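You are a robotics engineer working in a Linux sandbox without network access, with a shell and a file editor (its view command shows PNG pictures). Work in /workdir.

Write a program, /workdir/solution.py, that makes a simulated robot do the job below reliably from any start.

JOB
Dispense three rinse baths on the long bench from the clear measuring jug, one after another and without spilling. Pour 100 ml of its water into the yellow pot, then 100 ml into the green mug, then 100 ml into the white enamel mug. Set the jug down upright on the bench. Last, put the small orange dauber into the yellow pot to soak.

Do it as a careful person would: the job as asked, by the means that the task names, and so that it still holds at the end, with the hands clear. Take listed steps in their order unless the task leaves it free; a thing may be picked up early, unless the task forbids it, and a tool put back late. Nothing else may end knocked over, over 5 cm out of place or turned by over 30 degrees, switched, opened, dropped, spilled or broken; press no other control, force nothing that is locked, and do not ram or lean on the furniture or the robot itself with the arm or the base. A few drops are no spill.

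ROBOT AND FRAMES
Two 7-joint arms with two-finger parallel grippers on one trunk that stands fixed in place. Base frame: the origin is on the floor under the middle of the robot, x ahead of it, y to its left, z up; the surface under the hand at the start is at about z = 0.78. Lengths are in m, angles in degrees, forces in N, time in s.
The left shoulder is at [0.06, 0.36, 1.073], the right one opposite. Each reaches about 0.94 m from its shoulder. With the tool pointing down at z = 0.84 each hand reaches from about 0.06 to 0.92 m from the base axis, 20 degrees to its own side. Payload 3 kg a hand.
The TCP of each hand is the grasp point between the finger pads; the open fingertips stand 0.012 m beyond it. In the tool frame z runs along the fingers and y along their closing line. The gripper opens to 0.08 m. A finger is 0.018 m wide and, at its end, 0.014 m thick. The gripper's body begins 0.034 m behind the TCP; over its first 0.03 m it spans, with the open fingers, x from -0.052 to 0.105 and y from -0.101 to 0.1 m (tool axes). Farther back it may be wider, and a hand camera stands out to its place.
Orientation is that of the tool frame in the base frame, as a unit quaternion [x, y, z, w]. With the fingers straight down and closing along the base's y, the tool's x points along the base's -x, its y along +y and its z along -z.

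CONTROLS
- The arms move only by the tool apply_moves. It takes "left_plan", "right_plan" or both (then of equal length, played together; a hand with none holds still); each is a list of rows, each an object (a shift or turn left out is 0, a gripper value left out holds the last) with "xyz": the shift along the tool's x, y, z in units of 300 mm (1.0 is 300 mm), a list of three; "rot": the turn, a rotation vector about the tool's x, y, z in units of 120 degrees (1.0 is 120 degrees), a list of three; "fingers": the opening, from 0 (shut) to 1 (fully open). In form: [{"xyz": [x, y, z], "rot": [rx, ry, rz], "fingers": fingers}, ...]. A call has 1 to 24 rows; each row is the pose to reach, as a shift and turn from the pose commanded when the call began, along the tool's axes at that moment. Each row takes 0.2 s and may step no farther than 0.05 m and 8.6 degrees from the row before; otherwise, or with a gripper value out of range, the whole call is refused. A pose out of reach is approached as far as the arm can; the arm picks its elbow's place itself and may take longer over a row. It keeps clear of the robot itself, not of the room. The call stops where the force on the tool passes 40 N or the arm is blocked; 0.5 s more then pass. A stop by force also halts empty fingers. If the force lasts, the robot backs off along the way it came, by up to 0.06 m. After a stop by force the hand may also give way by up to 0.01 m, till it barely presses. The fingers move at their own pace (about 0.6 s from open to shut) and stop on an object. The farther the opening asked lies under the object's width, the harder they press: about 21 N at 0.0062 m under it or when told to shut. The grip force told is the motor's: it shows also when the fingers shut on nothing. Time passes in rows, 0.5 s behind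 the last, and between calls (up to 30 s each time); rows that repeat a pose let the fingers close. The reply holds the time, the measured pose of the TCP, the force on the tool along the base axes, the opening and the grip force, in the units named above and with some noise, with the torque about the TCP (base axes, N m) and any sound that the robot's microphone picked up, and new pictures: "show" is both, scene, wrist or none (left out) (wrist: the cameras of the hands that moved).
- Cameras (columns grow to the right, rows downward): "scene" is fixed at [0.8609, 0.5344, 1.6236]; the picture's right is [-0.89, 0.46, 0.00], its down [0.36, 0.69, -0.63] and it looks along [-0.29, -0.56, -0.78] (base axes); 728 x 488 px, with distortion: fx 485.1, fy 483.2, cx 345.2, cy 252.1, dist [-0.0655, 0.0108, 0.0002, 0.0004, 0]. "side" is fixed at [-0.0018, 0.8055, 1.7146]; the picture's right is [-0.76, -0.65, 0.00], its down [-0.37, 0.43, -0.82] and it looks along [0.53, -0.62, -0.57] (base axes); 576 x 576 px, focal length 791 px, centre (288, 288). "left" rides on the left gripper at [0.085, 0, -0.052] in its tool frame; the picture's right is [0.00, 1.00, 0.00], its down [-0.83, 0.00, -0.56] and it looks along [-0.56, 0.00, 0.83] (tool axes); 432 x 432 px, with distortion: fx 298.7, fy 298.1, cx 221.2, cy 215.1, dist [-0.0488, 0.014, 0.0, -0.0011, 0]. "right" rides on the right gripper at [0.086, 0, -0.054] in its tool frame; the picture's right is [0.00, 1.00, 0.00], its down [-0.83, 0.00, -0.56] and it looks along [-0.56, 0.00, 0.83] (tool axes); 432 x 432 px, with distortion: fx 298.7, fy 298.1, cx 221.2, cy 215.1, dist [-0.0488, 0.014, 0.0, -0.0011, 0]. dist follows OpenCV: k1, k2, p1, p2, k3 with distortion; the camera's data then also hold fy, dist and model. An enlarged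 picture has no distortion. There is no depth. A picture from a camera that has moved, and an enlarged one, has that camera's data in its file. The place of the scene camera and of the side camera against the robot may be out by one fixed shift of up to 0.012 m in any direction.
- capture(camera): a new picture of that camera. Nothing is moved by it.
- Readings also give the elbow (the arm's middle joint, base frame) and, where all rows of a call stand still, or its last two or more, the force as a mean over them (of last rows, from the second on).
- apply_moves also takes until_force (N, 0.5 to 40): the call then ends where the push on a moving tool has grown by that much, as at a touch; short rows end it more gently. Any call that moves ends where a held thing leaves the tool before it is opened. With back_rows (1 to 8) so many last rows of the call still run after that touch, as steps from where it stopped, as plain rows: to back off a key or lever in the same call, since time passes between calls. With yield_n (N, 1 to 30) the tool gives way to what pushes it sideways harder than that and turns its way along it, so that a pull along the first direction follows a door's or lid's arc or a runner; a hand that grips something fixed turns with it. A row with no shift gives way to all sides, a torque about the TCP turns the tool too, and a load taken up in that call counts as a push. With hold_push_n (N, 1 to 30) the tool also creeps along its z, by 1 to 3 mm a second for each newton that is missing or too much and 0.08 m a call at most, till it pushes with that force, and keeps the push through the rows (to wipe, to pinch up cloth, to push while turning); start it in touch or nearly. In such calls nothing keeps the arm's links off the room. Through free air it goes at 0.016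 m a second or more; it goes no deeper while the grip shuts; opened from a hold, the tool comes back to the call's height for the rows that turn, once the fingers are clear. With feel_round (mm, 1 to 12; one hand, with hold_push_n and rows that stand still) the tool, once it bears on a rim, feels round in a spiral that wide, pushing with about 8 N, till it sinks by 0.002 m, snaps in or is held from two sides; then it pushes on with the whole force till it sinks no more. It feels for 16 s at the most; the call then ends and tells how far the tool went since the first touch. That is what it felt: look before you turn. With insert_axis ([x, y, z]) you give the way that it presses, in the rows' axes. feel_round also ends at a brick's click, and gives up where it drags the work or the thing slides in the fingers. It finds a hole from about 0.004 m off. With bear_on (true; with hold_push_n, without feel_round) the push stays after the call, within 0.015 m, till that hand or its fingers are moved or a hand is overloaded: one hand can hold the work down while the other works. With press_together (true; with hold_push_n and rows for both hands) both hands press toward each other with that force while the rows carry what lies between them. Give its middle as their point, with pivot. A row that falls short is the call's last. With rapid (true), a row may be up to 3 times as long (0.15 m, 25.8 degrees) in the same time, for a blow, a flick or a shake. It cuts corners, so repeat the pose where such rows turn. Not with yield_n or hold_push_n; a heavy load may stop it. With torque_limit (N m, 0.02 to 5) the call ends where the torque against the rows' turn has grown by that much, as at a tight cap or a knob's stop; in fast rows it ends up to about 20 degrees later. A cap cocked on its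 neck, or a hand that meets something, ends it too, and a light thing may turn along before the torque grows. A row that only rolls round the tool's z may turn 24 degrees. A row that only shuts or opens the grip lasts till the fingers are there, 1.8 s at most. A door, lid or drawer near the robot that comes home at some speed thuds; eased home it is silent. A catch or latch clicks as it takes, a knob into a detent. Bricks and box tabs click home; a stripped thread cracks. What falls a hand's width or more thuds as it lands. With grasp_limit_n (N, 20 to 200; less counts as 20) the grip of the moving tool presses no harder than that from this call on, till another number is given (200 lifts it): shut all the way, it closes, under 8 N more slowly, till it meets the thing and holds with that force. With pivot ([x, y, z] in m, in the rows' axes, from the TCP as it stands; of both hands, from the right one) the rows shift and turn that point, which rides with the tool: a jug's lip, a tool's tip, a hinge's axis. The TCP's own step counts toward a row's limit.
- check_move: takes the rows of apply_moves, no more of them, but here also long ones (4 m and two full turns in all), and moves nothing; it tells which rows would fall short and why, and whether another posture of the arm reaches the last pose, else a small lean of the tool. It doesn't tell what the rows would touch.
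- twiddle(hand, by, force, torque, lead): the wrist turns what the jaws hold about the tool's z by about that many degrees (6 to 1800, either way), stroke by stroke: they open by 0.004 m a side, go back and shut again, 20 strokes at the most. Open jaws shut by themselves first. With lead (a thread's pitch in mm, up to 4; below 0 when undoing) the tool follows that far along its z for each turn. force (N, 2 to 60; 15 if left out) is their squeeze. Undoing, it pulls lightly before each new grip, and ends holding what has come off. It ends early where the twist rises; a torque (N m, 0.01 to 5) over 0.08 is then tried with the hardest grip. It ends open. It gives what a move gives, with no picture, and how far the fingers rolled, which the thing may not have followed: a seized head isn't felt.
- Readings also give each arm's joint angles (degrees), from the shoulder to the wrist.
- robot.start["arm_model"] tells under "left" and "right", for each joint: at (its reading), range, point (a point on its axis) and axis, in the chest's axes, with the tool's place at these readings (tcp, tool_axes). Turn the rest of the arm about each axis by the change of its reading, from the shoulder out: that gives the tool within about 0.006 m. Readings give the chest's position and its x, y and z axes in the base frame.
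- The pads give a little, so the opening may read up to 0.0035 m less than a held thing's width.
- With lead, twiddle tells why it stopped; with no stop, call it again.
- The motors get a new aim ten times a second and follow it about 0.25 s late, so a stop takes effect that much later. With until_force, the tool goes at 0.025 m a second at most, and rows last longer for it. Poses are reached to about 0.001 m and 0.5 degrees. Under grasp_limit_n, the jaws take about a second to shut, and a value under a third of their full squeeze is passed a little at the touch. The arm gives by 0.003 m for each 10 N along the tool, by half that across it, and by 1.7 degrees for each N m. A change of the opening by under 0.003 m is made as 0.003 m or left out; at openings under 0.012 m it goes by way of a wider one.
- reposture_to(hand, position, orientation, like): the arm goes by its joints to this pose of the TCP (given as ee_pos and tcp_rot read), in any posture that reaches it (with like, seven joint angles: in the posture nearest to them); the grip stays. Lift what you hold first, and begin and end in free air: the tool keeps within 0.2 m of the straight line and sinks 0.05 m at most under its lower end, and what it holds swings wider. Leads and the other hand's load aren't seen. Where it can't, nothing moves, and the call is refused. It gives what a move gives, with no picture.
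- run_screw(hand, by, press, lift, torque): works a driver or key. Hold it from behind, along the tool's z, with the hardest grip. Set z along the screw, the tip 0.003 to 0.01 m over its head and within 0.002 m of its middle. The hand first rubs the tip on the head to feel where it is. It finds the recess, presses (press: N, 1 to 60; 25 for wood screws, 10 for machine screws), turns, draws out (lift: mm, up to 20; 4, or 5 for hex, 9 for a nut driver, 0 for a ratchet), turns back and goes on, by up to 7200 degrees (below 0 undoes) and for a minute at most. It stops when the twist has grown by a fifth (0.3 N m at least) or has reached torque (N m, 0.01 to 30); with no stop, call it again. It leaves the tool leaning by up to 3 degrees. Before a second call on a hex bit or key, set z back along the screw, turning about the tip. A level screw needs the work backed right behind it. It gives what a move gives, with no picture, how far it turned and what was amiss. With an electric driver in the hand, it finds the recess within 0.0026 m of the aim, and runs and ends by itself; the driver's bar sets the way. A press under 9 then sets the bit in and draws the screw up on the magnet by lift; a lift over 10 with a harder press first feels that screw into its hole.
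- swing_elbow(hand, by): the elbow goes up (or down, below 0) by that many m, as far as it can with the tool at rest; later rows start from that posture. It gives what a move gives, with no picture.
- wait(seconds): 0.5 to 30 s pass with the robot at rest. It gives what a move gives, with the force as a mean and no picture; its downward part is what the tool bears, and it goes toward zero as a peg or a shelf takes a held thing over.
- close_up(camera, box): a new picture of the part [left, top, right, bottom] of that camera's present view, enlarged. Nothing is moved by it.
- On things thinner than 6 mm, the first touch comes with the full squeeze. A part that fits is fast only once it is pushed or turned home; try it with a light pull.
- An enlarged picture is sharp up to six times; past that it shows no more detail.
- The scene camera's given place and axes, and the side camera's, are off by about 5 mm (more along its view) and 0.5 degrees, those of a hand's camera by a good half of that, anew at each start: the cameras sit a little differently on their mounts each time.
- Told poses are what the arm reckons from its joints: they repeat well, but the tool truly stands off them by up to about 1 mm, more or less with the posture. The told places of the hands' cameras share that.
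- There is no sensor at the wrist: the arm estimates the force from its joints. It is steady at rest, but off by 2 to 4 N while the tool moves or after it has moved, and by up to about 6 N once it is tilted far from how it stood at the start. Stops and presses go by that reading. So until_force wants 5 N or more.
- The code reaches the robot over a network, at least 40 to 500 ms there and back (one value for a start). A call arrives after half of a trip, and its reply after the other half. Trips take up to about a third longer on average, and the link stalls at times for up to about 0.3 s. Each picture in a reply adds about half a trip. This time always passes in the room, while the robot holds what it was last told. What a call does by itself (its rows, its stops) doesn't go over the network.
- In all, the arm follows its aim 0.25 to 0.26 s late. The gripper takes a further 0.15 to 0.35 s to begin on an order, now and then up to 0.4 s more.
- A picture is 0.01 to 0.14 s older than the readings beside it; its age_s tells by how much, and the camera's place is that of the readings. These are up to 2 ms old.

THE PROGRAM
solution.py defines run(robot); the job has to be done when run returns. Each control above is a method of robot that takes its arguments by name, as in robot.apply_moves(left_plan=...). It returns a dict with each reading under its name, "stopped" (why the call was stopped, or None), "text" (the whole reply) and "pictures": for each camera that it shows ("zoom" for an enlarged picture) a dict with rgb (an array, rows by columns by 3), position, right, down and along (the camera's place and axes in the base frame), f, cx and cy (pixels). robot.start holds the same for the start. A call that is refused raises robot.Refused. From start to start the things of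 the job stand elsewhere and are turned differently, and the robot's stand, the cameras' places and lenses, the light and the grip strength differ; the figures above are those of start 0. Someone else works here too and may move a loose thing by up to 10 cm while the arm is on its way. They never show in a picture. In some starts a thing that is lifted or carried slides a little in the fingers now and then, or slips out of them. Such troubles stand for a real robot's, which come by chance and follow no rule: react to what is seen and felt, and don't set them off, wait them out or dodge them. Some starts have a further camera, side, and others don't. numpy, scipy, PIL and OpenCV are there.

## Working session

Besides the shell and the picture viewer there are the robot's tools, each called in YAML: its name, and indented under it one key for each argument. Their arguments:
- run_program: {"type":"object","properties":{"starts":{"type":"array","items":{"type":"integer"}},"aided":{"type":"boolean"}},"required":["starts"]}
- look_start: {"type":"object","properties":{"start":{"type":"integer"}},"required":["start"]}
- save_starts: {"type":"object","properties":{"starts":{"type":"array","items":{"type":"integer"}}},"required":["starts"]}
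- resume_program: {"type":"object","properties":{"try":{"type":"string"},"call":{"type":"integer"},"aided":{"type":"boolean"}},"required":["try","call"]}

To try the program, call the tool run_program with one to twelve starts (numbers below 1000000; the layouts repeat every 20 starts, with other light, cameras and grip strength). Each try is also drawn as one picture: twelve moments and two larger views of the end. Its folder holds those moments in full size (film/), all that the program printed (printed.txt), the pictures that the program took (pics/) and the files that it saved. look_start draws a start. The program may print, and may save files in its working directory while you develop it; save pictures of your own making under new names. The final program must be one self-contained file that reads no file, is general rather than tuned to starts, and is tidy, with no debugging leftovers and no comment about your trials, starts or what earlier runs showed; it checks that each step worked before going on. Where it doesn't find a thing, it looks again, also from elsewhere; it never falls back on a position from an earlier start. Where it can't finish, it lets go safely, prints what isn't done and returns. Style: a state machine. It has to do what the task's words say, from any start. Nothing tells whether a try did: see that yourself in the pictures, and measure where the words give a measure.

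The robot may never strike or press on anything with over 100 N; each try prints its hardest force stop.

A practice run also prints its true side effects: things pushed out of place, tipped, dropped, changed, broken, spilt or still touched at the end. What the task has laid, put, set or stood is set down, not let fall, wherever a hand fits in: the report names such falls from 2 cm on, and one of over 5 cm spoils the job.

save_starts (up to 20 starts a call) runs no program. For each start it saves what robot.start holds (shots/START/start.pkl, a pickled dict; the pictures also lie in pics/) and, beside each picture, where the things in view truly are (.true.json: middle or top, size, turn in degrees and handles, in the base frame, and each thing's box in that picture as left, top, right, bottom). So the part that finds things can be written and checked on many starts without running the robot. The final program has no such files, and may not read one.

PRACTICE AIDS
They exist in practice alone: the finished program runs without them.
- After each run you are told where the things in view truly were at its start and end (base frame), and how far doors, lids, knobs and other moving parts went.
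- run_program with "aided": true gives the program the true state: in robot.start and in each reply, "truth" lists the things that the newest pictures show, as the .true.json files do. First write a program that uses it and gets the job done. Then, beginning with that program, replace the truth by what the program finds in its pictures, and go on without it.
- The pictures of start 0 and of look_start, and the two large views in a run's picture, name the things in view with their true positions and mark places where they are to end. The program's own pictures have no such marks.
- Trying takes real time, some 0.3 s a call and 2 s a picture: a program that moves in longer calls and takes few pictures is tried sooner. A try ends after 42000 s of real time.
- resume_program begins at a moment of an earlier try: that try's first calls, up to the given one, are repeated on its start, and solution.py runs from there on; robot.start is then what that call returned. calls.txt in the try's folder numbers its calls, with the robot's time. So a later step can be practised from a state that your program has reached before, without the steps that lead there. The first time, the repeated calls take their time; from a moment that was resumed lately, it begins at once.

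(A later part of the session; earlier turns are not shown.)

```bash
cd /workdir; cat src/s4_find.py src/s7_eyes.py
```

```text
from s2_shapes import *  # BUILD-DROP
from s3_view import *  # BUILD-DROP


# ---------------------------------------------------------------- outlines

def cone_sides(eye, foot, slope, heights):
    """The two straight outlines of a cone round the z axis, as seen from the eye."""
    facing = np.degrees(np.arctan2(eye[1], eye[0]))
    aside = np.degrees(np.arccos(np.clip((foot + slope * eye[2]) / np.hypot(eye[0], eye[1]), -1, 1)))
    return [ring(foot + slope * heights, heights, facing + sign * aside) for sign in (1, -1)]


def strap_sides(eye, line, thickness, width):
    """The two outlines of a straight, flat strap in the x-z plane, as seen from the eye."""
    normal = np.cross(unit(line[-1] - line[0]), [0, 1, 0])
    sight = line - eye
    thick, wide = thickness * sight[:, 1:2], -width * (sight @ normal)[:, None]
    offset = (thickness * thick * normal + width * wide * [0, 1, 0]) / np.hypot(thick, wide)
    return [line + offset, line - offset]


def shoreline(pose, level):
    """Where level water meets the jug's wall, in the jug's frame."""
    angles, heights = np.arange(0, 360, 4), level
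    for _ in range(3):
        points = ring(jug_inner(heights), heights, angles)
        heights = level - points[:, :2] @ pose[2, :2] / pose[2, 2]
    return points


def outline(thing, pose, view):
    """The curves by which a cup or the jug is fitted; the rim comes first."""
    eye = carried(inverse(pose), view.eye[None])[0]
    angles = np.arange(-180, 180, 4)
    if thing == JUG:
        facing = np.degrees(np.arctan2(eye[1], eye[0]))
        ridges = [ring(JUG_RIM + spout(JUG_HEIGHT, angles), JUG_HEIGHT, angles)]
        edges = [ring(jug_inner(JUG_FLOOR), JUG_FLOOR, facing + np.arange(-75, 76, 4))]
        edges += cone_sides(eye, jug_outer(0), jug_outer(1) - jug_outer(0), np.linspace(0.03, 0.11, 14))
        edges += strap_sides(eye, HANDLE_BAR, 0.0037, 0.0105) + strap_sides(eye, HANDLE_TOP, 0.0054, 0.0105)
    else:
        ridges, edges = [], [ring(*thing.seam, angles[::2])]
        wall = min(thing.rim, thing.seam[0] + 0.0015) if thing != ENAMEL else thing.foot
        edges += cone_sides(eye, thing.foot, (wall - thing.foot) / thing.height, np.linspace(0.015, 0.065, 8))
    return [(carried(pose, c), True) for c in ridges] + [(carried(pose, c), False) for c in edges]


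def fit_standing(views, thing, pose):
    """A standing cup's or the jug's pose, fitted from near by, and how well its rim shows at best."""
    def placed(numbers):
        return pose @ shift(*numbers[:2]) @ turn(z=numbers[2])

    numbers, support = fit_edges(views, lambda numbers, view: outline(thing, placed(numbers), view), np.zeros(3),
                                 [0.01, 0.01, 5 if thing == JUG else 1e-3], [0.003, 0.002, 0.0015, 0.001, 0.001, 0.001])
    return placed(numbers), support[:, 0].max()


def fit_swivels(views, things):
    """How each hand camera is turned on its mount, from seeing the same things from several places."""
    cameras, things = list(SIDES), {thing: pose for thing, pose in things.items() if thing != DAUBER}
    pivot = shift(0, 0.035, 0.09)       # the fingertips, which calibration has already put right

    def swivel(numbers, camera):
        return pivot @ turn(*numbers[3 * cameras.index(camera):][:3]) @ inverse(pivot)

    def model(numbers, view):
        seen = view.pose @ inverse(view.pose @ swivel(numbers, view.camera))
        return [curve for (thing, pose), (x, y) in zip(things.items(), numbers[6:].reshape(-1, 2))
                for curve in outline(thing, seen @ shift(x, y) @ pose, view)[:1 if thing == JUG else 3]]

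    doubt = [0.4, 0.4, 0.15] * 2 + [0.004] * 2 * len(things)
    numbers, _ = fit_edges(views, model, np.zeros(len(doubt)), doubt, [0.005, 0.004, 0.003, 0.002, 0.002] + [0.001] * 4)
    return {camera: swivel(numbers, camera) for camera in cameras}


def find_level(view, pose, levels):
    """The one of these levels at which the view shows a water line most clearly."""
    pixels = view.pixels(np.stack([carried(pose, shoreline(pose, level)) for level in levels]))
    tangents = unit(np.gradient(pixels, axis=1))
    across, along = (((sampled(view.tone, pixels + step) - sampled(view.tone, pixels - step)) ** 2).sum(2)
                     for step in (tangents[..., ::-1] * [-1, 1], tangents))
    shown = view.shows(pixels)
    return levels[((shown * (across - along) / (across + along + 0.08 ** 2)).sum(1) / (shown.sum(1) + 10)).argmax()]


def fit_carried(view, tool, fresh_grip, levels=None):
    """How the jug hangs in the other hand's fingers and, if levels to try are given, how much water it holds.

    Gives the grip and the volume, each None where the view does not show it. The numbers fitted are: how far
    the jug has slid, spun, been pried and twisted; how far aside and away it seems to be; its level; and how
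    the camera is rolled, which the level water tells.
    """
    sight = unit(tool[:3, 3] - 0.05 * UP - view.eye)

    def grip(numbers):
        return turn(z=-numbers[1]) @ shift(z=numbers[0]) @ fresh_grip @ turn(*numbers[2:4])

    def unrolled(numbers):
        return grip(numbers) @ turn(*-numbers[7] * unit(sight * [1, 1, 0]) @ tool[:3, :3])

    def seeming(numbers):
        return shift(*numbers[4] * unit(np.cross(UP, sight)) + numbers[5] * sight) @ tool @ inverse(grip(numbers))

    def dry(numbers, _):
        return outline(JUG, seeming(numbers), view)

    def wet(numbers, _):
        water = shoreline(tool @ inverse(unrolled(numbers)), numbers[6])
        return dry(numbers, view) + [(carried(seeming(numbers), water), False)]

    weights = [1, 1] + [0.3] * 6        # rim and bottom count most
    fits = [fit_edges([view], dry, [slide, 0, 0, 0, 0, 0], [0.003, 6, 1, 1.5, 0.002, 1e-4],
                      [0.003, 0.003, 0.002, 0.0015, 0.001, 0.0007]) for slide in np.arange(0, 0.04, 0.006)]
    fits.sort(key=lambda fit: -fit[1][0] @ weights)
    if fits[0][1][0, :2].mean() < 0.45:
        return None, None
    if levels is None:
        return grip(fits[0][0]), None
    fits = [fit_edges([view], wet, [*six, find_level(view, seeming(six), levels), 0],
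                      [0.002, 3, 1, 1, 0.002, 0.003, 0.002, 1], [0.0015, 0.001, 0.0007, 0.0005, 0.0004, 0.0004])
            for six, _ in fits[:3]]
    numbers, (support,) = max(fits, key=lambda fit: fit[1][0] @ [*weights, 1.5])
    return (unrolled(numbers), volume_below(numbers[6])) if support[-1] > 0.4 else (grip(numbers), None)


# ---------------------------------------------------------------- finding the things

GRID = 0.0015
MOVED_AT_MOST = 0.125      # how far from its last known place a thing is sought


def annulus(inner, outer):
    """An averaging kernel on the search grid, and the doubled direction of each of its cells."""
    x, y = np.meshgrid(*[np.arange(-int(outer / GRID) - 1, int(outer / GRID) + 2) * GRID] * 2, indexing='ij')
    radius = np.hypot(x, y)
    kernel = np.clip(np.minimum(radius - inner, outer - radius) / GRID + 0.5, 0, 1)
    return (kernel / kernel.sum()).astype(np.float32), (2 * np.arctan2(y, x)).astype(np.float32)


def rim_scores(view, thing, xs, ys, partly):
    """For each place on the grid, how much the view looks like the rim of that cup or of the jug there.

    With `partly`, a rim that runs out of the picture is judged by the part that shows.
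    """
    radius, height = (JUG_RIM, JUG_HEIGHT) if thing == JUG else thing.seam
    tone, shown = view.plan(view.tone, xs, ys, height)
    dx, dy = np.gradient(tone, axis=(0, 1))
    power = (dx * dx + dy * dy).sum(2) + (0.03 if thing == JUG else 0.07) ** 2
    kernel, doubled = annulus(radius - 0.0025, radius + 0.0025)
    score = (cv2.filter2D((dx * dx - dy * dy).sum(2) / power * shown, -1, kernel * np.cos(doubled))
             + cv2.filter2D(2 * (dx * dy).sum(2) / power * shown, -1, kernel * np.sin(doubled)))
    if partly:
        score /= np.maximum(cv2.filter2D(shown.astype(np.float32), -1, kernel), 0.5)

    def share(colour, inner, outer):
        return cv2.filter2D(view.plan(view.coloured(colour), xs, ys, height)[0] * shown, -1, annulus(inner, outer)[0])

    if thing == POT:
        return score * share('yellow', 0, 0.034)
    if thing == MUG:
        return score * share('pale', 0.02, 0.034) * np.minimum(share('green', 0.04, 0.05) / 0.15, 1)
    if thing == ENAMEL:
        return score * share('pale', 0.025, 0.04) * np.maximum(1 - 1.5 * share('green', 0.04, 0.047), 0)
    return score


def find_rim(views, thing, room, near=None, within=np.inf):
    """The likeliest place of a cup or the jug, on the whole bench or near a pose, with each view's score."""
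    low, high = np.array([room.edge + 0.01, -0.38]), np.array([room.edge + BENCH_DEPTH - 0.06, 0.4])
    if near is not None:
        low, high = near[:2, 3] - within, near[:2, 3] + within
    border = 45
    xs, ys = (np.arange(a - border * GRID, b + border * GRID, GRID) for a, b in zip(low, high))
    scores = np.maximum([rim_scores(view, thing, xs, ys, within < 0.02) for view in views], 0)
    nearby = maximum_filter(scores, (1, 5, 5))[:, border:-border, border:-border]
    total = nearby.sum(0) + 0.2 * scores.sum(0)[border:-border, border:-border]
    xs, ys = xs[border:-border], ys[border:-border]
    for other, pose in room.things.items():
        if other not in (thing, DAUBER):
            total[np.hypot(xs[:, None] - pose[0, 3], ys - pose[1, 3]) < 0.06] = 0
    i, j = np.unravel_index(total.argmax(), total.shape)
    return xs[i], ys[j], nearby[:, i, j]


def find_yaw(views, thing, x, y):
    """How a mug or the jug is turned: its handle shows as a bar that differs from both its sides."""
    if thing == JUG:
        line, aside = lattice(np.linspace(-0.066, -0.09, 8), [0], [0.135]), 0.016
    else:
        angles = np.radians(np.linspace(70, 0, 8))
        line = np.stack([0.047 + (thing.handle - 0.051) * np.cos(angles), 0 * angles,
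                         0.052 + (thing.height - 0.06) * np.sin(angles)], 1)
        aside = 0.012
    yaws = np.arange(0, 360, 2)
    poses = np.stack([standing(x, y, yaw) for yaw in yaws])
    score = 0
    for view in views:
        middle, left, right = (sampled(view.tone, view.pixels(carried(poses, line + [0, offset, 0])))
                               for offset in (0, aside, -aside))
        contrast = np.minimum(np.linalg.norm(middle - left, axis=2), np.linalg.norm(middle - right, axis=2))
        contrast = np.maximum(contrast - 0.5 * np.linalg.norm(left - right, axis=2), 0)
        pixels = view.pixels(carried(poses, line))
        fitting = 1 if thing == JUG else sampled(view.coloured('green' if thing == MUG else 'pale'), pixels)
        score = score + (contrast / (contrast + 0.3) * (0.1 + 0.9 * fitting) * view.shows(pixels)).mean(1)
        if thing == JUG:        # the spout lies opposite
            angles = np.arange(-16, 17, 4)
            tip, inside, outside = (sampled(view.tone.mean(2), view.pixels(carried(poses, ring(
                JUG_RIM + spout(JUG_HEIGHT, angles) + offset, JUG_HEIGHT, angles)))) for offset in (0, -0.004, 0.004))
            score = score + 2 * np.clip(tip - (inside + outside) / 2, -0.15, 0.15).mean(1)
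    return yaws[gaussian_filter1d(score, 1.5, mode='wrap').argmax()]


def overlap(view, orange, pose):
    """How well the dauber in that pose covers the orange around it (0 to 1), and the middle of its image."""
    pixels = view.pixels(carried(pose, np.maximum(DAUBER_HULL, [-1, -1, 0.005])))
    drawn = np.zeros(orange.shape, np.uint8)
    cv2.fillConvexPoly(drawn, cv2.convexHull((16 * pixels).astype(np.int32)), 1, shift=4)
    if not drawn.any():
        return 0.0, pixels.mean(0)
    reach = 2 * int(0.02 * view.scale(pose[:3, 3])) + 1
    either = np.maximum(drawn, orange * cv2.dilate(drawn, np.ones((reach, reach), np.uint8)))
    return (drawn * orange).sum() / either.sum(), np.argwhere(drawn).mean(0)[::-1]


def find_dauber(views, room, known=None):
    """The dauber's likeliest pose, standing or lying, with each view's score; near the known pose and like it."""
    oranges = [view.coloured('orange') for view in views]
    best, best_scores = None, np.zeros(len(views))
    for view, orange in zip(views, oranges):
        count, labels, stats, middles = cv2.connectedComponentsWithStats(orange.astype(np.uint8))
        for blob in range(1, count):
            place = view.spot(middles[blob], 0.02)
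            area = stats[blob, cv2.CC_STAT_AREA] / view.scale(place) ** 2
            if not (1.5e-4 < area < 2e-3 and 0 < place[0] - room.edge < BENCH_DEPTH and abs(place[1]) < 0.39):
                continue
            length = np.linalg.eigh(np.cov(np.argwhere(labels == blob).T))[1][::-1, 1]
            length = view.spot(middles[blob] + length, 0.02) - place
            lying = standing(*place[:2], np.degrees(np.arctan2(length[1], length[0])), 0.0105) @ turn(y=90) @ shift(z=-0.029)
            for pose, height in ((standing(*place[:2]), 0.029), (lying, 0.0105)):
                if known is not None and (apart(pose, known) > MOVED_AT_MOST or abs(tilt(pose) - tilt(known)) > 45):
                    continue
                for _ in range(2):
                    pose = shift(*view.spot(middles[blob], height) - view.spot(overlap(view, orange, pose)[1], height)) @ pose
                scores = np.array([overlap(*pair, pose)[0] for pair in zip(views, oranges)])
                if scores.sum() + scores.max() > best_scores.sum() + best_scores.max():
                    best, best_scores = pose, scores
    return best, best_scores
from s4_find import *  # BUILD-DROP


# ---------------------------------------------------------------- looking

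def looking(eye, target, downward):
    """The tool pose that puts the hand's camera at the eye, aimed at the target."""
    along = unit(np.subtract(target, eye))
    down = unit(downward - along * (along @ downward))
    return framed(eye, np.cross(down, along), down, along) @ inverse(CAMERA)


class Eyes:
    """The two hand cameras. What they show of the things is kept in the room."""

    def __init__(self, robot, room, arms):
        self.robot, self.room, self.arms = robot, room, arms
        self.mounts = {side: calibrate(robot.start['pictures'][side], arm.measured) for side, arm in arms.items()}
        self.calibrated = False

    def past_arms(self, picture, side):
        view = View(picture, self.mounts[side], side)
        for arm in self.arms.values():
            view.blank_out(arm.solids())
        return view

    def view(self, side):
        return self.past_arms(self.robot.capture(camera=side)['pictures'][side], side)

    def enlarged(self, view, points):
        """A close-up of the part of a present view that holds the points."""
        pixels = np.clip(view.pixels(points), 0, view.size)
        half = min(np.ptp(pixels, axis=0).max() / 2 + 10, view.size.min() / 2)
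        middle = np.clip((pixels.min(0) + pixels.max(0)) / 2, half, view.size - half)
        box = np.concatenate([middle - half, middle + half]).round().astype(int).tolist()
        return self.past_arms(self.robot.close_up(camera=view.camera, box=box)['pictures']['zoom'], view.camera)

    def swivel(self, views):
        """Finish the cameras' calibration from views of the things as they now stand."""
        views = views + [View(self.robot.start['pictures'][side], self.mounts[side], side) for side in SIDES]
        for side, swivel in fit_swivels(views, self.room.things).items():
            self.mounts[side] = self.mounts[side] @ swivel
            for view in views:
                if view.camera == side:
                    view.pose = view.told @ self.mounts[side]
        self.calibrated = True

    def sight_round(self, thing, views, known):
        """A cup's or the jug's pose, near the known one or else anywhere, and the views that show it."""
        if known is not None:
            x, y, scores = find_rim(views, thing, self.room, known, 0.012)
        if known is not None and scores.max() > 0.3:
            yaw = heading(known)
        else:
            x, y, scores = find_rim(views, thing, self.room, known, MOVED_AT_MOST)
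            if scores.max() < 0.48:
                return None, []
            yaw = 0 if thing == POT else find_yaw(views, thing, x, y)
        views = [view for view, score in zip(views, scores) if score > 0.3]
        return fit_standing(views, thing, standing(x, y, yaw))[0], views

    def sight_dauber(self, views, known):
        pose, scores = find_dauber(views, self.room, known)
        return (pose, [view for view, score in zip(views, scores) if score > 0.6]) if scores.max() > 0.72 else (None, [])

    def locate(self, thing, views, afresh=False):
        """Bring a thing's pose up to date; tells whether the views show it."""
        known = None if afresh else self.room.things.get(thing)
        pose, views = self.sight_dauber(views, known) if thing == DAUBER else self.sight_round(thing, views, known)
        if pose is None:
            return False
        distance = min(apart(view.pose, pose) for view in views)
        if known is None or distance < 0.35 or apart(pose, known) > (0.04 if thing == DAUBER else 0.018) * distance:
            self.room.things[thing] = pose
        return True
```

```bash
cd /workdir; cat src/s5_arm.py src/s6_pour.py
```

```text
from s2_shapes import *  # BUILD-DROP


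# ---------------------------------------------------------------- the arms

ROW_SHIFT, ROW_TURN, MAX_ROWS = 0.3, 120, 24       # the units of a row, and the rows in a call
LINK_RADIUS = 0.075


class Stopped(Exception):
    """A move did not get to its end."""


def sweep(start, goals, fractions, long_way=False):
    """Poses on the straight way from start to each goal, turning about the vertical one way or the other."""
    begin, ends = Rotation.from_matrix(start[:3, :3]), Rotation.from_matrix(goals[:, :3, :3])
    change = (ends * begin.inv()).as_quat()
    spin = wrapped(2 * np.degrees(np.arctan2(change[:, 2], change[:, 3])))
    lean = (begin.inv() * Rotation.from_rotvec(-spin[:, None] * UP, degrees=True) * ends).as_rotvec()
    spin = spin - np.copysign(360, spin) * long_way
    poses = np.tile(np.eye(4), (len(goals), len(fractions), 1, 1))
    for k, part in enumerate(fractions):
        spun = Rotation.from_rotvec(part * spin[:, None] * UP, degrees=True)
        poses[:, k, :3, :3] = (spun * begin * Rotation.from_rotvec(part * lean)).as_matrix()
        poses[:, k, :3, 3] = start[:3, 3] + part * (goals[:, :3, 3] - start[:3, 3])
    return poses


def eased(rows):
    """Fractions of a move, one for each row, that start and end gently."""
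    return (1 - np.cos(np.linspace(0, np.pi, rows + 1)[1:])) / 2


class Chain:
    """The kinematics of one arm, for many postures at once."""

    def __init__(self, model, chest):
        self.zero = np.array(model['at'])
        self.points = np.array(model['point']) + chest
        self.axes = unit(np.array(model['axis']))
        self.crossing = np.cross(np.eye(3), self.axes[:, None])
        self.tool = framed(np.array(model['tcp']) + chest, *np.array(model['tool_axes']))
        self.limits = np.array(model['range'], float)
        self.limits[3] = 36, 168        # the elbow keeps well short of being stretched or folded

    def forward(self, joints):
        """The tool's pose, and a point on each joint's axis with that axis."""
        link = np.tile(np.eye(4), (len(joints), 1, 1))
        points, axes = np.empty((2, len(joints), 7, 3))
        for i, angle in enumerate(np.radians(joints - self.zero).T[:, :, None, None]):
            points[:, i] = link[:, :3, :3] @ self.points[i] + link[:, :3, 3]
            axes[:, i] = link[:, :3, :3] @ self.axes[i]
            move = np.tile(np.eye(4), (len(joints), 1, 1))
            cross = self.crossing[i]
            move[:, :3, :3] += np.sin(angle) * cross + (1 - np.cos(angle)) * (cross @ cross)
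            move[:, :3, 3] = self.points[i] - move[:, :3, :3] @ self.points[i]
            link = link @ move
        return link @ self.tool, points, axes

    def follow(self, joints, paths):
        """Track paths by the least joint motion, as the arm does: postures, links and the worst miss."""
        joints = np.tile(joints, (len(paths), 1))
        postures, links, miss = [], [], np.zeros(len(paths))
        for goals in np.swapaxes(paths, 0, 1):
            for _ in range(4):
                tool, points, axes = self.forward(joints)
                twist = goals[:, :3, :3] @ np.swapaxes(tool[:, :3, :3], 1, 2)
                twist = (twist - np.swapaxes(twist, 1, 2))[:, [2, 0, 1], [1, 2, 0]] / 2
                error = np.hstack([goals[:, :3, 3] - tool[:, :3, 3], 0.3 * twist])
                effect = np.concatenate([np.cross(axes, tool[:, None, :3, 3] - points), 0.3 * axes], 2)
                step = effect @ np.linalg.solve(np.swapaxes(effect, 1, 2) @ effect + 2e-4 * np.eye(6), error[..., None])
                joints = joints + np.clip(np.degrees(step[..., 0]), -25, 25)
            miss = np.maximum(miss, np.linalg.norm(error, axis=1))
            postures.append(joints)
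            wrist = tool[:, :3, 3] - 0.21 * tool[:, :3, 2]
            links.append(np.stack([points[:, 3], (points[:, 3] + points[:, 5]) / 2, points[:, 5], wrist], 1))
        return np.stack(postures, 1), np.stack(links, 1), miss


class Arm:
    """One arm. `pose` is where the tool has been told to be, `measured` where it says it is."""

    def __init__(self, robot, side, room):
        self.robot, self.side, self.room = robot, side, room
        self.chain = Chain(robot.start['arm_model'][side], np.array(robot.start['chest position']))
        self.shoulder = self.chain.points[0]
        self.read(robot.start)
        self.pose = self.measured

    def read(self, reply):
        self.measured = shift(*reply[f'{self.side}_ee_pos'])
        self.measured[:3, :3] = Rotation.from_quat(reply[f'{self.side}_tcp_rot']).as_matrix()
        self.joints = np.array(reply[f'{self.side}_joint angles'])
        self.opening = reply[f'{self.side}_opening']

    def solids(self):
        """Convex solids, each given by points, that cover the arm as it stands."""
        joints = self.chain.forward(self.joints[None])[1][0]
        knots = [*joints[[0, 3, 5]], *carried(self.measured, lattice([0], [0], [-0.21, -0.14]))]
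        ball = 0.06 * unit(lattice(*[[-1, -0.4, 0.4, 1]] * 3))
        hand = [lattice([-0.032, 0.032], [-0.1, 0.1], [-0.09, -0.035]), lattice([-0.053, 0.113], [-0.022, 0.022], [-0.083, -0.042])]
        hand += [lattice([-0.009, 0.009], sign * (self.opening / 2 + np.array(sides)), depths) for sign in (1, -1)
                 for sides, depths in (([0, 0.014], [-0.008, 0.012]), ([0.008, 0.024], [-0.035, -0.008]))]
        links = [middle + ball for a, b in zip(knots, knots[1:]) for middle in np.linspace(a, b, 10)]
        return links + [carried(self.measured, box) for box in hand]

    def plan(self, poses, **fingers):
        rows, last = [], np.zeros(3)
        for step in inverse(self.pose) @ np.asarray(poses):
            vector = rotation_vector(step)
            if np.linalg.norm(vector - last) > 180:     # keep turning on past a half turn
                vector = vector - 360 * unit(vector)
            rows.append(dict(xyz=(step[:3, 3] / ROW_SHIFT).tolist(), rot=(vector / ROW_TURN).tolist(), **fingers))
            last = vector
        return {f'{self.side}_plan': rows}

    def play(self, poses, opening=None, **options):
        """Run through the poses, one a row."""
        fingers = {} if opening is None else {'fingers': float(np.clip(opening / MAX_OPENING, 0, 1))}
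        for first in range(0, len(poses), MAX_ROWS):
            part = poses[first:first + MAX_ROWS]
            reply = self.robot.apply_moves(**self.plan(part, **fingers), **options)
            self.read(reply)
            short = f'{self.side} hand out of reach' in reply['text']
            self.pose = self.measured if reply['stopped'] or short else part[-1]
            if reply['stopped'] or short:
                raise Stopped(reply['stopped'] or 'out of reach')

    def glide(self, goal, long_way=False, step=0.04, swing=7.5, **options):
        """Go straight to the goal, by no more than that step and swing in a row."""
        start = self.pose
        probe = sweep(start, goal[None], [0.01], long_way)[0, 0]
        rows = 50 * np.pi * max(np.linalg.norm(probe[:3, 3] - start[:3, 3]) / step,
                                np.linalg.norm(rotation_vector(inverse(start) @ probe)) / swing)
        calls = int(rows // MAX_ROWS) + 1
        for call in range(calls):
            fractions = (call + eased(int(rows / calls) + 1)) / calls
            self.play(sweep(start, goal[None], fractions, long_way)[0], **options)

    def repose(self, goal):
        """Go to the goal by the joints, into the posture nearest to the one at the start."""
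        self.read(self.robot.reposture_to(
            hand=self.side, position=goal[:3, 3].tolist(), like=self.robot.start[f'{self.side}_joint angles'],
            orientation=Rotation.from_matrix(goal[:3, :3]).as_quat().tolist()))
        self.pose = self.measured

    def touch(self, goal):
        """Go slowly toward the goal; tells whether something was met on the way."""
        try:
            self.glide(goal, step=0.004, until_force=8)
        except Stopped:
            return True
        return False

    def set_fingers(self, opening):
        self.play([self.pose], opening)
        self.rest(0.5)

    def rest(self, seconds):
        self.read(self.robot.wait(seconds=seconds))

    def rate(self, errands, hull=HAND_HULL, without=(), margin=0.006):
        """Rate errands: rows of tool poses, each begun by a straight way from here to its first pose.

        Gives the cost of each (infinite where it cannot be done), whether its first turn goes the long
        way round, and its whole path. `hull` holds points of the hand and its load, in the tool frame.
        """
        ways = [sweep(self.pose, errands[:, 0], np.arange(1, 10) / 10, long_way) for long_way in (False, True)]
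        paths = np.concatenate([np.concatenate([way, errands], 1) for way in ways])
        postures, links, miss = self.chain.follow(self.joints, paths)
        slack = np.minimum(postures - self.chain.limits[:, 0], self.chain.limits[:, 1] - postures)[:, 1:].min((1, 2))
        sound = (miss < 0.004) & (slack > 2)
        gap = np.full(len(paths), -1.0)
        if sound.any():
            gap[sound] = np.minimum(self.room.gap(carried(paths[sound, 1:], hull), without).min((1, 2)),
                                    self.room.gap(links[sound, 1:]).min((1, 2)) - LINK_RADIUS)
        travel = np.abs(np.diff(postures, axis=1)).max(2).sum(1)
        cost = travel / 300 + 3 * np.exp(-np.maximum(slack, 0) / 10) + 3 * np.exp(-np.maximum(gap, 0) / 0.01)
        cost = np.where(gap > margin, cost, np.inf).reshape(2, -1)
        long_way = cost.argmin(0)
        return cost.min(0), long_way.astype(bool), paths.reshape(2, *cost.shape[1:], -1, 4, 4)[long_way, range(len(errands))]

    def after(self, path):
        """This arm as it would be at the end of the path."""
        arm = copy.copy(self)
        arm.pose, arm.joints = path[-1], self.chain.follow(self.joints, path[None])[0][0, -1]
        return arm

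    def accepts(self, path):
        """Whether the robot itself finds that it can follow the path."""
        picks = np.unique(np.linspace(0, len(path) - 1, MAX_ROWS).round().astype(int))
        return 'fall short' not in self.robot.check_move(**self.plan(path[picks]))['text']

    def choose(self, errands, costs=0.0, **options):
        """The best errand that can be done: its index and the way round to it, or None."""
        ratings, long_way, paths = self.rate(np.asarray(errands), **options)
        ratings = ratings + costs
        for index in np.argsort(ratings)[:8]:
            if np.isfinite(ratings[index]) and self.accepts(paths[index]):
                return index, long_way[index]
        return None
from s5_arm import *  # BUILD-DROP


# ---------------------------------------------------------------- pouring

DOSE = 100
CARRY = 0.13        # how high over the bench the jug's bottom travels
READY = 10          # how far short of its brim the jug is tipped for a last look
ROW_TIME = 0.2


def outflow(volume, tilts):
    """What runs out while the jug goes through these tilts, one a row. The spout acts as a weir."""
    left = volume
    for angle in np.interp(np.arange(0, len(tilts) - 1, 0.25), range(len(tilts)), tilts):
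        left -= ROW_TIME / 4 * 0.93 * max(angle - brim_tilt(left), 0) ** 2
    return volume - left


def dosing_tilts(volume, dose):
    """The tilts, one for each row of a single call, that let the dose run out at an even flow."""
    start = brim_tilt(volume) - 3
    drained = brim_tilt(volume - dose * np.clip(np.arange(-3, 18) / 17, 0, 1)) - brim_tilt(volume)

    def tilts(lead):
        rise = start + drained + lead * np.append(eased(6), np.ones(15))
        return np.append(rise, rise[-1] - [4, 11, 18])

    return tilts(brentq(lambda lead: outflow(volume, tilts(lead)) - dose, 0, 30))


class Pour:
    """One way to tip the jug over a cup: its lip sinks toward the cup's middle as the tilt grows.

    The spout points to `yaw`. While the jug is still upright, its lip stands `ahead` beyond the cup.
    """
    TILTS = np.arange(0, 91, 3.0)
    TIPPED = np.stack([turn(y=angle) @ shift(*-LIP) for angle in TILTS])

    def __init__(self, room, cup, volume, yaw, ahead):
        self.frame = standing(*room.things[cup][:2, 3], yaw, cup.height)
        self.ready = brim_tilt(volume) - READY
        self.deepest = min(brim_tilt(volume - DOSE) + 12, 88)
        self.forward = ahead * np.maximum(1 - self.TILTS / (self.ready + READY - 2), 0) - 0.006
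        poses = self.frame @ np.stack([shift(x) for x in self.forward]) @ self.TIPPED
        needed = np.maximum(room.lift(carried(poses, JUG_HULL), 0.008), 0.015)
        needed = np.maximum.accumulate(needed[::-1])[::-1]
        self.height = needed + np.maximum(1 - self.TILTS / self.ready, 0) * (CARRY + JUG_HEIGHT - cup.height - needed[0])
        fall = np.interp(self.ready + READY + 2, self.TILTS, self.height)
        self.cost = 100 * max(fall - 0.022, 0) + 2 * ahead if fall < 0.06 else np.inf

    def jug(self, tilts):
        """The jug's pose at each of the tilts."""
        forward, height = (np.interp(tilts, self.TILTS, values) for values in (self.forward, self.height))
        return np.stack([self.frame @ shift(x, 0, z) @ turn(y=angle) @ shift(*-LIP)
                         for x, z, angle in zip(forward, height, tilts)])


def ways_to_pour(room, cup, volume, watcher):
    """The pours into that cup, each with the jug's poses from upright to its deepest tilt, and their costs.

    Pours toward the watching hand cost less, since the jug does not hide the cup from it.
    """
    pours = [Pour(room, cup, volume, yaw, ahead) for yaw in range(0, 360, 15) for ahead in (0, 0.1, 0.2)]
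    sight = unit((watcher - room.things[cup])[:2, 3])
    costs = [pour.cost + 3 * max(0.5 - sight @ pour.frame[:2, 0], 0) for pour in pours]
    return pours, np.stack([pour.jug(np.linspace(0, pour.deepest, 10)) for pour in pours]), costs


# ---------------------------------------------------------------- grips and places

def wall_grips(*sides):
    """Grips deep down on the jug's wall, that far round from the spout to either side."""
    return [turn(z=sign * side) @ shift(0.0561, 0, 0.114) @ turn(y=3.7) @ turn(z=flip) @ FINGERS_DOWN
            for side in sides for sign in (1, -1) for flip in (90, -90)]


# A grip is the tool's pose in the frame of the thing.
POURING_GRIPS, FETCHING_GRIPS = wall_grips(156), wall_grips(60, 90, 120)
WIDTHS = {JUG: (0.0012, 0.01), DAUBER: (0.012, 0.026)}       # the openings at which a thing is in the fingers
DAUBER_HAND = dict(hull=hand_hull(0.054), without=(DAUBER,), margin=0.002)
CAREFULLY = dict(step=0.03, swing=6)
HOVER = 0.15        # how high over a grip the hand travels


def laden(grip):
    """The arguments by which an arm rates errands with the jug in that grip."""
    hull = np.vstack([hand_hull(WIDTHS[JUG][1]), carried(inverse(grip), JUG_HULL)])
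    return dict(hull=hull, without=(JUG,), margin=0.004)


def down_to(tool):
    """The errand from hovering over a tool pose down to it."""
    return np.stack([shift(z=height) @ tool for height in np.linspace(HOVER, 0, 6)])


def jug_places(room, to_grip_anew):
    """The likeliest free places for the jug, with their costs. Mid-bench is best, clear of pot and dauber."""
    xs, ys, yaws = lattice(room.edge + np.arange(0.09, 0.45, 0.025), np.arange(-0.24, 0.28, 0.03), range(-180, 180, 30)).T
    places = np.stack([standing(*place) for place in zip(xs, ys, yaws)])
    gap = room.gap(carried(places, JUG_HULL[JUG_HULL[:, 2] < 0.03]) + [0, 0, 0.01], (JUG,)).min(1)
    costs = 3 * np.exp(-gap / 0.02)
    if to_grip_anew:
        handles = carried(places, HANDLE_TOP)[:, 0]
        costs += abs(yaws) / 90 + 40 * np.maximum(np.hypot(handles[:, 0] - 0.06, abs(handles[:, 1]) + 0.36) - 0.66, 0)
    else:
        costs += 150 * (np.maximum(abs(xs - room.middle) - 0.13, 0) + np.maximum(abs(ys) - 0.12, 0))
        for thing in (POT, DAUBER):
            costs += 20 * np.maximum(0.19 - apart(places, room.things[thing]), 0)
    best = np.argsort(np.where(gap > 0.015, costs, np.inf))[:150]
    return places[best], costs[best]


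def gauging_poses(room, grip, watcher):
    """Tool poses in which the watching hand sees the carried jug from the side against bare bench, with costs."""
    places = lattice(room.edge + np.arange(0.0, 0.4, 0.04), np.arange(-0.28, 0.3, 0.04), range(0, 360, 15))
    jugs = np.stack([standing(*place, CARRY) for place in places])
    camera = watcher @ CAMERA
    sight = inverse(jugs) @ camera[:, 3]
    picture = carried(inverse(camera), jugs[:, :3, 3] + 0.07 * UP)
    level = np.hypot(sight[:, 0], sight[:, 1])
    sound = ((abs(sight[:, 0]) < 0.5 * level) & (level > 0.3) & (np.hypot(picture[:, 0], picture[:, 1]) < 0.4 * picture[:, 2])
             & (picture[:, 1] < 0.12 * picture[:, 2]))
    jugs, costs = jugs[sound], (8 * level + 4 * abs(sight[:, 0]))[sound]
    points = carried(jugs, np.vstack([ring(0.05, np.array([[0.0], [0.05]]), np.arange(0, 360, 30)), HANDLE_BAR[:5:2]]))
    eye = camera[:3, 3]
    for height in (0.0, 0.07):
        behind = eye + (points - eye) * (eye[2] - BENCH_Z - height) / (eye - points)[..., 2:]
        gap = np.minimum(room.gap(behind, (JUG,)), behind[..., 0] - room.edge)
        costs = costs + 10 * np.clip(1 - gap / 0.025, 0, 1).mean(1)
    return jugs @ grip, costs


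def dauber_grips(room):
    """The likeliest grips near the dauber's top that let it hang below the fingers, with their costs."""
    pose = room.things[DAUBER]
    if tilt(pose) > 45:
        leans = np.array([35, 45])
        return np.stack([shift(-0.007, 0, 0.043) @ turn(y=90 + lean) @ turn(z=180) for lean in leans]), leans / 30
    yaws, leans, heights = lattice(range(0, 360, 10), [0, 8, -8, 17, -17, 30, -30, 45, -45], [0.051, 0.055]).T
    grips = np.stack([shift(z=height) @ turn(z=yaw) @ FINGERS_DOWN @ turn(y=lean)
                      for yaw, lean, height in zip(yaws, leans, heights)])
    gap = room.gap(carried(pose @ grips, DAUBER_HAND['hull']), (DAUBER,)).min(1)
    costs = abs(leans) / 20 + 400 * (heights - heights.min()) + 10 * np.exp(-gap / 0.005)
    best = np.argsort(costs)[:220]
    return grips[best], costs[best]


def dips(pot, grip, opening):
    """Tool poses that hold the dauber as deep in the pot as the fingers fit, with their costs."""
    dauber = carried(inverse(grip), DAUBER_HULL)
    tools, costs = [], []
    for lean in (0, 10, -10, 20, -20, 30, -30):
        tool = FINGERS_DOWN @ turn(y=lean)
        points = carried(tool, np.vstack([dauber, hand_hull(opening)]))
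        for depth in np.arange(0.03, -0.012, -0.001):
            middle, radius = cv2.minEnclosingCircle(points[points[:, 2] < depth, :2].astype(np.float32))
            if radius < POT.mouth - 0.002:
                tool = shift(-middle[0], -middle[1], POT.height - depth) @ tool
                tools += [standing(*pot[:2, 3], yaw) @ tool for yaw in range(0, 360, 15)]
                costs += [200 * carried(tool, dauber)[:, 2].min()] * 24
                break
    return tools, np.array(costs)
```

```bash
cd /workdir; cat dev/wrap.py dev/data.py dev/mk.sh dev/build.py dev/t_g.py dev/t_weir.py; ls; ls tries 2>/dev/null | tail -40
```

```text
import time, pickle, traceback
LOG=open('log.txt','w'); TRACE=open('trace.txt','w'); REC=[]; CTX=dict(state='INIT',n=0,truth={},clock=0,job=None,calls=0)
def log(*a): LOG.write(f"[{CTX['calls']} {CTX['clock']:.0f}s] "+' '.join(map(str,a))+'\n'); LOG.flush()
NAMES={POT:('yellow pot',0,0),MUG:('mug',0.019,0),ENAMEL:('enamel mug',0.016,0),JUG:('measuring jug',0.0137,180),DAUBER:('mask dauber',0,0)}
def true_place(th):
    n,off,flip=NAMES[th]; t=CTX['truth'].get(n)
    if t is None: return None
    a=np.radians(t['yaw']); return standing(*(np.array(t['centre'][:2])-off*np.array([np.cos(a),np.sin(a)])),t['yaw']+flip)
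class Proxy:
    def __init__(s,r): s.r=r; s.start=r.start; s.Refused=r.Refused; s.note(r.start)
    def note(s,rep):
        job=CTX['job']
        for t in rep.get('truth') or []:
            if 'centre' not in t: continue
            old=CTX['truth'].get(t['name']); CTX['truth'][t['name']]=t
            held=job and job.held and NAMES[job.held][0]==t['name']
            if old and not held and np.linalg.norm(np.subtract(old['centre'],t['centre']))>0.0025 and not old.get('held'): log('TRUTH-MOVED',t['name'],old['centre'],old['yaw'],'->',t['centre'],t['yaw'],'tilt',t['tilt'],'tcp dist',[[round(float(np.linalg.norm(np.subtract(p,old['centre']))),2) for p in (CTX.get(k,(0,0,0)),rep.get(k,(0,0,0)))] for k in ('left_ee_pos','right_ee_pos')])
            if held:
                t['held']=True; k=job.arm.side
                if k+'_ee_pos' in rep:
                    rel=1000*Rotation.from_quat(rep[k+'_tcp_rot']).inv().apply(np.subtract(t['centre'],rep[k+'_ee_pos'])); t['rel']=old.get('rel',rel)
                    TRACE.write(f"{CTX['calls']} {CTX['clock']:.1f} {CTX['state']} {t['name'][:4]} {rel.round(1)} tilt {t['tilt']} o {rep[k+'_opening']} f {rep.get(k+'_grip_force')}\n"); TRACE.flush()
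                    if np.linalg.norm(rel-t['rel'])>3.2: log('SLID',t['name'],t['rel'].round(1),'->',rel.round(1),'tilt',t['tilt'],'z',t['foot_top_z'],'o',rep[k+'_opening']); t['rel']=rel
                elif 'rel' in old: t['rel']=old['rel']
        for k in ('left_ee_pos','right_ee_pos'):
            if k in rep: CTX[k]=rep[k]
    def __getattr__(s,name):
        def call(**k):
            t=time.time()
            try: rep=getattr(s.r,name)(**k)
            except s.Refused as e: log('REFUSED',name,e); raise
            finally: CTX['calls']+=1
            dt=time.time()-t; c0=CTX['clock']; CTX['clock']=rep.get('clock',c0); s.note(rep)
            extra=[l for l in rep['text'].split('\n') if l and 'joints allow' not in l and not l.startswith(('left_','right_','chest','clock','truth','stops so far','stopped in'))]
            if name in('apply_moves','wait','reposture_to') and (rep.get('stopped') or extra): log(name,'real %.0f robot %.1f'%(dt,CTX['clock']-c0),str(rep.get('stopped'))[:90],str(extra)[:260] if extra else '')
            if name=='check_move' and 'fall short' in rep['text']: log('check_move',rep['text'][:160].replace('\n',' '))
            if rep.get('pictures'):
                job=CTX['job']; CTX['n']+=1
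                REC.append(dict(n=CTX['n'],call=name,cam=k.get('camera'),state=CTX['state'],clock=CTX['clock'],mounts=dict(job.eyes.mounts),truth=dict(CTX['truth']),things={str(a):b for a,b in job.room.things.items()},edge=job.room.edge,
                    side=job.arm and job.arm.side,tool=job.arm and job.arm.measured,cmd=job.arm and job.arm.pose,grip=job.grip,held=job.held,volume=job.volume,fresh=job.fresh_grip,arms={k:(a.measured,a.joints,a.opening) for k,a in job.arms.items()}))
            return rep
        return call
def wrap_state(name):
    f=getattr(Job,name)
    def g(self):
        CTX['job']=self; CTX['state']=name; log('==',name)
        try: return f(self)
        except Exception as e: log('!!',type(e).__name__,e); raise
    setattr(Job,name,g)
def errors(self,things):
    out=[]
    for th in THINGS:
        T=true_place(th)
        if th==self.held: continue
        out.append(f"{str(th)[:3]}{'' if th in things else '?'}"+('' if T is None or th not in self.room.things else ':%.0f'%(1000*np.hypot(*(T-self.room.things[th])[:2,3]))))
    return ' '.join(out)
_look=Job.look
def look(self,*a,**k):
    r=_look(self,*a,**k); log('look',self.arm.side[0],'z %.3f'%self.arm.measured[2,3],'o %.4f'%self.arm.opening,errors(self,r[0])); return r
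Job.look=look
def ingrip(self):
    P=shift(*self.fresh_grip[:3,3]); d=inverse(P)@self.fresh_grip@inverse(self.grip)@P
    return f"d {np.round(1000*d[:3,3],1)} {np.round(rotation_vector(d),2)}"
_fit=fit_carried
def fit_carried(*a):
    r=_fit(*a); log('  fit %.1f ml rim %.2f water %.2f'%(volume_below(r[1]),r[2],r[3])); return r
_gauge=Job.gauge
def gauge(self):
    tipped=self.tipped; v0=self.volume; off=self.lead()
    if DRY and tipped is not None: self.tipped=None; self.due.pop(0)
    r=_gauge(self); t=CTX['truth'].get('measuring jug')
    log('gauge %.1f'%self.volume,'dose %.1f'%(v0-self.volume),ingrip(self),'tilt %.1f'%tilt(self.arm.measured@inverse(self.grip)),'true',t and t['tilt'],'side %.0f'%np.degrees(np.arctan2(self.grip[1,3],self.grip[0,3])),'leads',np.round([l for l,_ in self.leads],2))
    if tipped is not None: REC.append(dict(pour=tipped,v0=v0,v1=self.volume,off=off))
    return r
Job.gauge=gauge
if DRY:
    def dosing_tilts(volume,dose): return np.full(2,brim_tilt(volume)-READY)
for st in State:
    if st is not State.DONE: wrap_state(st.name.lower())
_run=run
def run(robot):
    t=time.time()
    try: _run(Proxy(robot))
    except Exception: log(traceback.format_exc()); print(traceback.format_exc()[-600:])
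    finally: log('END real %.0f'%(time.time()-t)); pickle.dump(REC,open('rec.pkl','wb'))
def inspect(self):
    CTX['state']='inspect'
    for cup in CUPS:
        c=self.room.things[cup][:3,3]+[0,0,cup.height]
        arm=self.arm
        goals=[looking(c+turn(z=a)[:3,:3]@[0.085,0,0.27],c,turn(z=b)[:3,:3]@[1,0,0]) for a in range(0,360,60) for b in range(0,360,45)]
        if not self.travel(arm,goals): log('inspect: cannot',cup); continue
        arm.rest(0.5); v=self.eyes.view(arm.side); self.eyes.enlarged(v,carried(self.room.things[cup],ring(cup.rim,np.array([[0.0],[cup.height]]),np.arange(0,360,20)))); REC[-1]['cup']=str(cup)
_take_dauber=Job.take_dauber
def take_dauber(self):
    if not DRY and not CTX.get('inspected'): CTX['inspected']=1; inspect(self)
    return _take_dauber(self)
Job.take_dauber=take_dauber
import sys; sys.path[:0]=['/workdir/src','/workdir/dev']
from util import *
from s2_shapes import *
def runs(): return sorted([d for d in glob.glob('/workdir/runs/01[012]_start*')],key=lambda d:int(d.split('start')[-1])%20)
def pics(d): return [(os.path.basename(f)[4:-4],load(f)) for f in sorted(glob.glob(d+'/pics/*.png'))]
def places(T):
    out={}
    for key,n,off,flip in ((POT,'yellow pot',0,0),(MUG,'mug',0.019,0),(ENAMEL,'enamel mug',0.016,0),(JUG,'measuring jug',0.0137,180),(DAUBER,'mask dauber',0,0)):
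        if n not in T: continue
        t=T[n]; a=np.radians(t['yaw']); c=np.array(t['centre'][:2])-off*np.array([np.cos(a),np.sin(a)]); out[key]=standing(*c,t['yaw']+flip)
    return out
def tile(ims,cols):
    h=max(i.shape[0] for i in ims); w=max(i.shape[1] for i in ims); rows=(len(ims)+cols-1)//cols
    W=np.zeros((rows*h,cols*w,3),np.uint8)
    for k,i in enumerate(ims): W[k//cols*h:k//cols*h+i.shape[0],k%cols*w:k%cols*w+i.shape[1]]=i
    return W
def overlay(view,pts,scale=1.0,col=(0,255,0),gain=1.3,im=None):
    if im is None: im=cv2.resize(np.clip(view.rgb*gain,0,255).astype(np.uint8),None,fx=scale,fy=scale,interpolation=cv2.INTER_CUBIC)
    for u in view.pixels(pts):
        if abs(u).max()<3000: cv2.circle(im,(int(((u[0]+0.5)*scale-0.5)*16),int(((u[1]+.5)*scale-.5)*16)),13,col,-1,cv2.LINE_AA,4)
    return im
def record(d):
    from s3_view import View
    R=pickle.load(open(d+'/rec.pkl','rb')); files=sorted(glob.glob(d+'/pics/*.png')); files=[f for f in files if not os.path.basename(f).startswith('000')]
    P=[r for r in R if 'n' in r]; assert len(P)==len(files),(len(P),len(files))
    for r,f in zip(P,files):
        r['file']=f; r['view']=(lambda f=f,r=r:View(load(f),r['mounts'][r['cam']],r['cam']))
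        r['things']={next(t for t in THINGS if str(t)==k):v for k,v in r['things'].items()}
    return P,[r for r in R if 'pour' in r]

def masked(d):
    """records whose view() has the arms blanked; joints from the record or by approximate IK"""
    import s5_arm as A, s8_job as J
    P,pours=record(d); st=pickle.load(open(sorted(glob.glob('/workdir/shots/*/start.pkl'))[0],'rb'))
    class R: start=st
    arms={s:A.Arm(R,s,None) for s in SIDES}
    for r in P:
        v=r['view'](); 
        for side,a in arms.items():
            if 'arms' in r: a.measured,a.joints,a.opening=r['arms'][side]; continue
            goal=v.told@inverse(CAMERA) if side==r['cam'] else r['tool'] if side==r['side'] else None
            if goal is None: continue
            best=None
            for lw in (False,True):
                path=A.sweep(a.measured,goal[None],np.arange(1,13)/12,lw); q,_,miss=a.chain.follow(a.joints,path); q=q[0,-1]; c=miss[0]*100+np.maximum(np.maximum(a.chain.limits[:,0]-q,q-a.chain.limits[:,1]),0).sum()+lw
                if best is None or c<best[0]: best=(c,q)
            a.joints,a.measured=best[1],goal; a.opening=0.004 if side==r['side'] and r['held']==JUG else 0.08 if side!=r['side'] else 0.04
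        sol=[p for a in arms.values() for p in a.solids()]
        if r['held']==JUG and r['state'] not in('gauge','take_jug','fetch_jug'): sol.append(carried(r['tool']@inverse(r['grip']),JUG_HULL[(JUG_HULL[:,2]<0.08)&(JUG_HULL[:,0]>-0.07)]))
        def mk(f=r['view'],sol=sol): v=f(); v.blank_out(sol); return v
        r['view']=mk
    return P,pours
#!/bin/bash
# usage: mk.sh DRYVALUE [extra.py]
cd /workdir; echo "DRY=$1" > dev/_flag.py; python3 dev/build.py dev/_flag.py dev/wrap.py $2
import sys,glob
parts=sorted(glob.glob('/workdir/src/s[0-9]*.py'))
skip=[a[1:] for a in sys.argv[1:] if a.startswith('-')]
txt=''.join(''.join(l for l in open(p) if 'BUILD-DROP' not in l) for p in parts if not any(k in p for k in skip))
for f in sys.argv[1:]:
    if not f.startswith('-'): txt+='\n\n'+open(f).read()
open('/workdir/solution.py','w').write(txt); compile(txt,'solution.py','exec'); print(len(txt.split('\n')),'lines')
from data import *
from s4_find import *
import s4_find
np.set_printoptions(suppress=True,linewidth=200,precision=2)
def gauges(run):
    P,pours=record(run); return [r for r in P if r['state']=='gauge' and r['call']=='close_up'],pours
def levels(r,first): 
    a,b=(200,700) if first else (max(r['volume']-200,20),r['volume']+15); return np.arange(level_of(a),level_of(b),0.0003)
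def ingrip(r,grip):
    P=shift(*r['fresh'][:3,3]); d=inverse(P)@r['fresh']@inverse(grip)@P; return np.r_[1000*d[:3,3],rotation_vector(d)]
def pic(r,v,grip,lv,size=760):
    pose=r['tool']@inverse(grip); sc=size/v.size[0]; t=cv2.resize(v.rgb,None,fx=sc,fy=sc,interpolation=cv2.INTER_CUBIC).astype(np.float32); t=np.clip((t-20)*1.7,0,255).astype(np.uint8)
    return overlay(v,np.vstack([c for c,_ in outline(JUG,pose,v)]+[carried(pose,shoreline(pose,lv))]),sc,im=t)[::-1,::-1]
if __name__=='__main__':
    ims=[]
    for a in sys.argv[1:]:
        run,k=a.split(':'); r=gauges('../runs/'+run.replace('_','_start'))[0][int(k)]; v=r['view'](); g,lv,rim,wat=fit_carried(v,r['tool'],r['grip'],levels(r,k=='0')); print(a,volume_below(lv),ingrip(r,g),rim,wat)
        ims.append(pic(r,v,g,lv))
    save('m.png',tile(ims,2))
from t_side2 import *
from scipy.optimize import least_squares
D=[]
for s,n in ((3,1),(4,9),(6,1),(7,8),(8,7)):
    _,pours=record(f'../runs/017_start{s}')
    D+=[(s,p['v0'],p['v1'],p['pour']) for p in pours[:n]]
def brim_table(foot,out,lipz):
    T=np.arange(89,5,-0.5); th=np.radians(T)[:,None]; zs=np.linspace(foot,lipz,30); xs=jug_inner(zs)+out*((zs-foot)/(lipz-foot))
    crest=(zs*np.cos(th)-xs*np.sin(th)).max(1,keepdims=True); return T,crest[:,0]
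Z=np.linspace(JUG_FLOOR,JUG_HEIGHT,281); RR=jug_inner(Z)
def vol(th,h):
    shore=(Z*np.cos(th)-h[...,None])/np.sin(th); wet=np.arccos(np.clip(shore/RR,-1,1)); return 1e6*(RR**2*(wet-np.sin(wet)*np.cos(wet))).mean(-1)*(JUG_HEIGHT-JUG_FLOOR)
def model(foot,out,h0):
    T,c=brim_table(foot,out,JUG_HEIGHT); V=np.array([vol(np.radians(t),np.array(h+h0)) for t,h in zip(T,c)]); return V,T
def flow(V,T,k,p,v,tilts,lag=0):
    left=v
    for a in np.interp(np.arange(0,len(tilts)-1,0.25),range(len(tilts)),tilts): left-=0.05*k*max(a-np.interp(left,V,T),0)**p
    return v-left
if __name__=='__main__':
  for free in (['h0','k'],['h0','k','p'],['h0','k','out'],['h0','k','out','foot','p']):
    base=dict(h0=1.0,k=0.5,p=2.0,out=12.9,foot=115.)
    def res(x):
        q={**base,**dict(zip(free,x))}; V,T=model(q['foot']/1e3,q['out']/1e3,q['h0']/1e3); return np.array([flow(V,T,q['k'],q['p'],v0,t)-(v0-v1) for s,v0,v1,t in D])
    r=least_squares(res,[base[f] for f in free],diff_step=1e-3,loss='soft_l1',f_scale=3); print(dict(zip(free,r.x.round(2))),'rms %.1f'%r.fun.std(),r.fun.round(0))
  for s,v0,v1,t in D: print(s,'%.0f %.0f max %.1f'%(v0,v0-v1,t.max()),end=' | ')
dev
pics
runs
shots
solution.py
src
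start0
```

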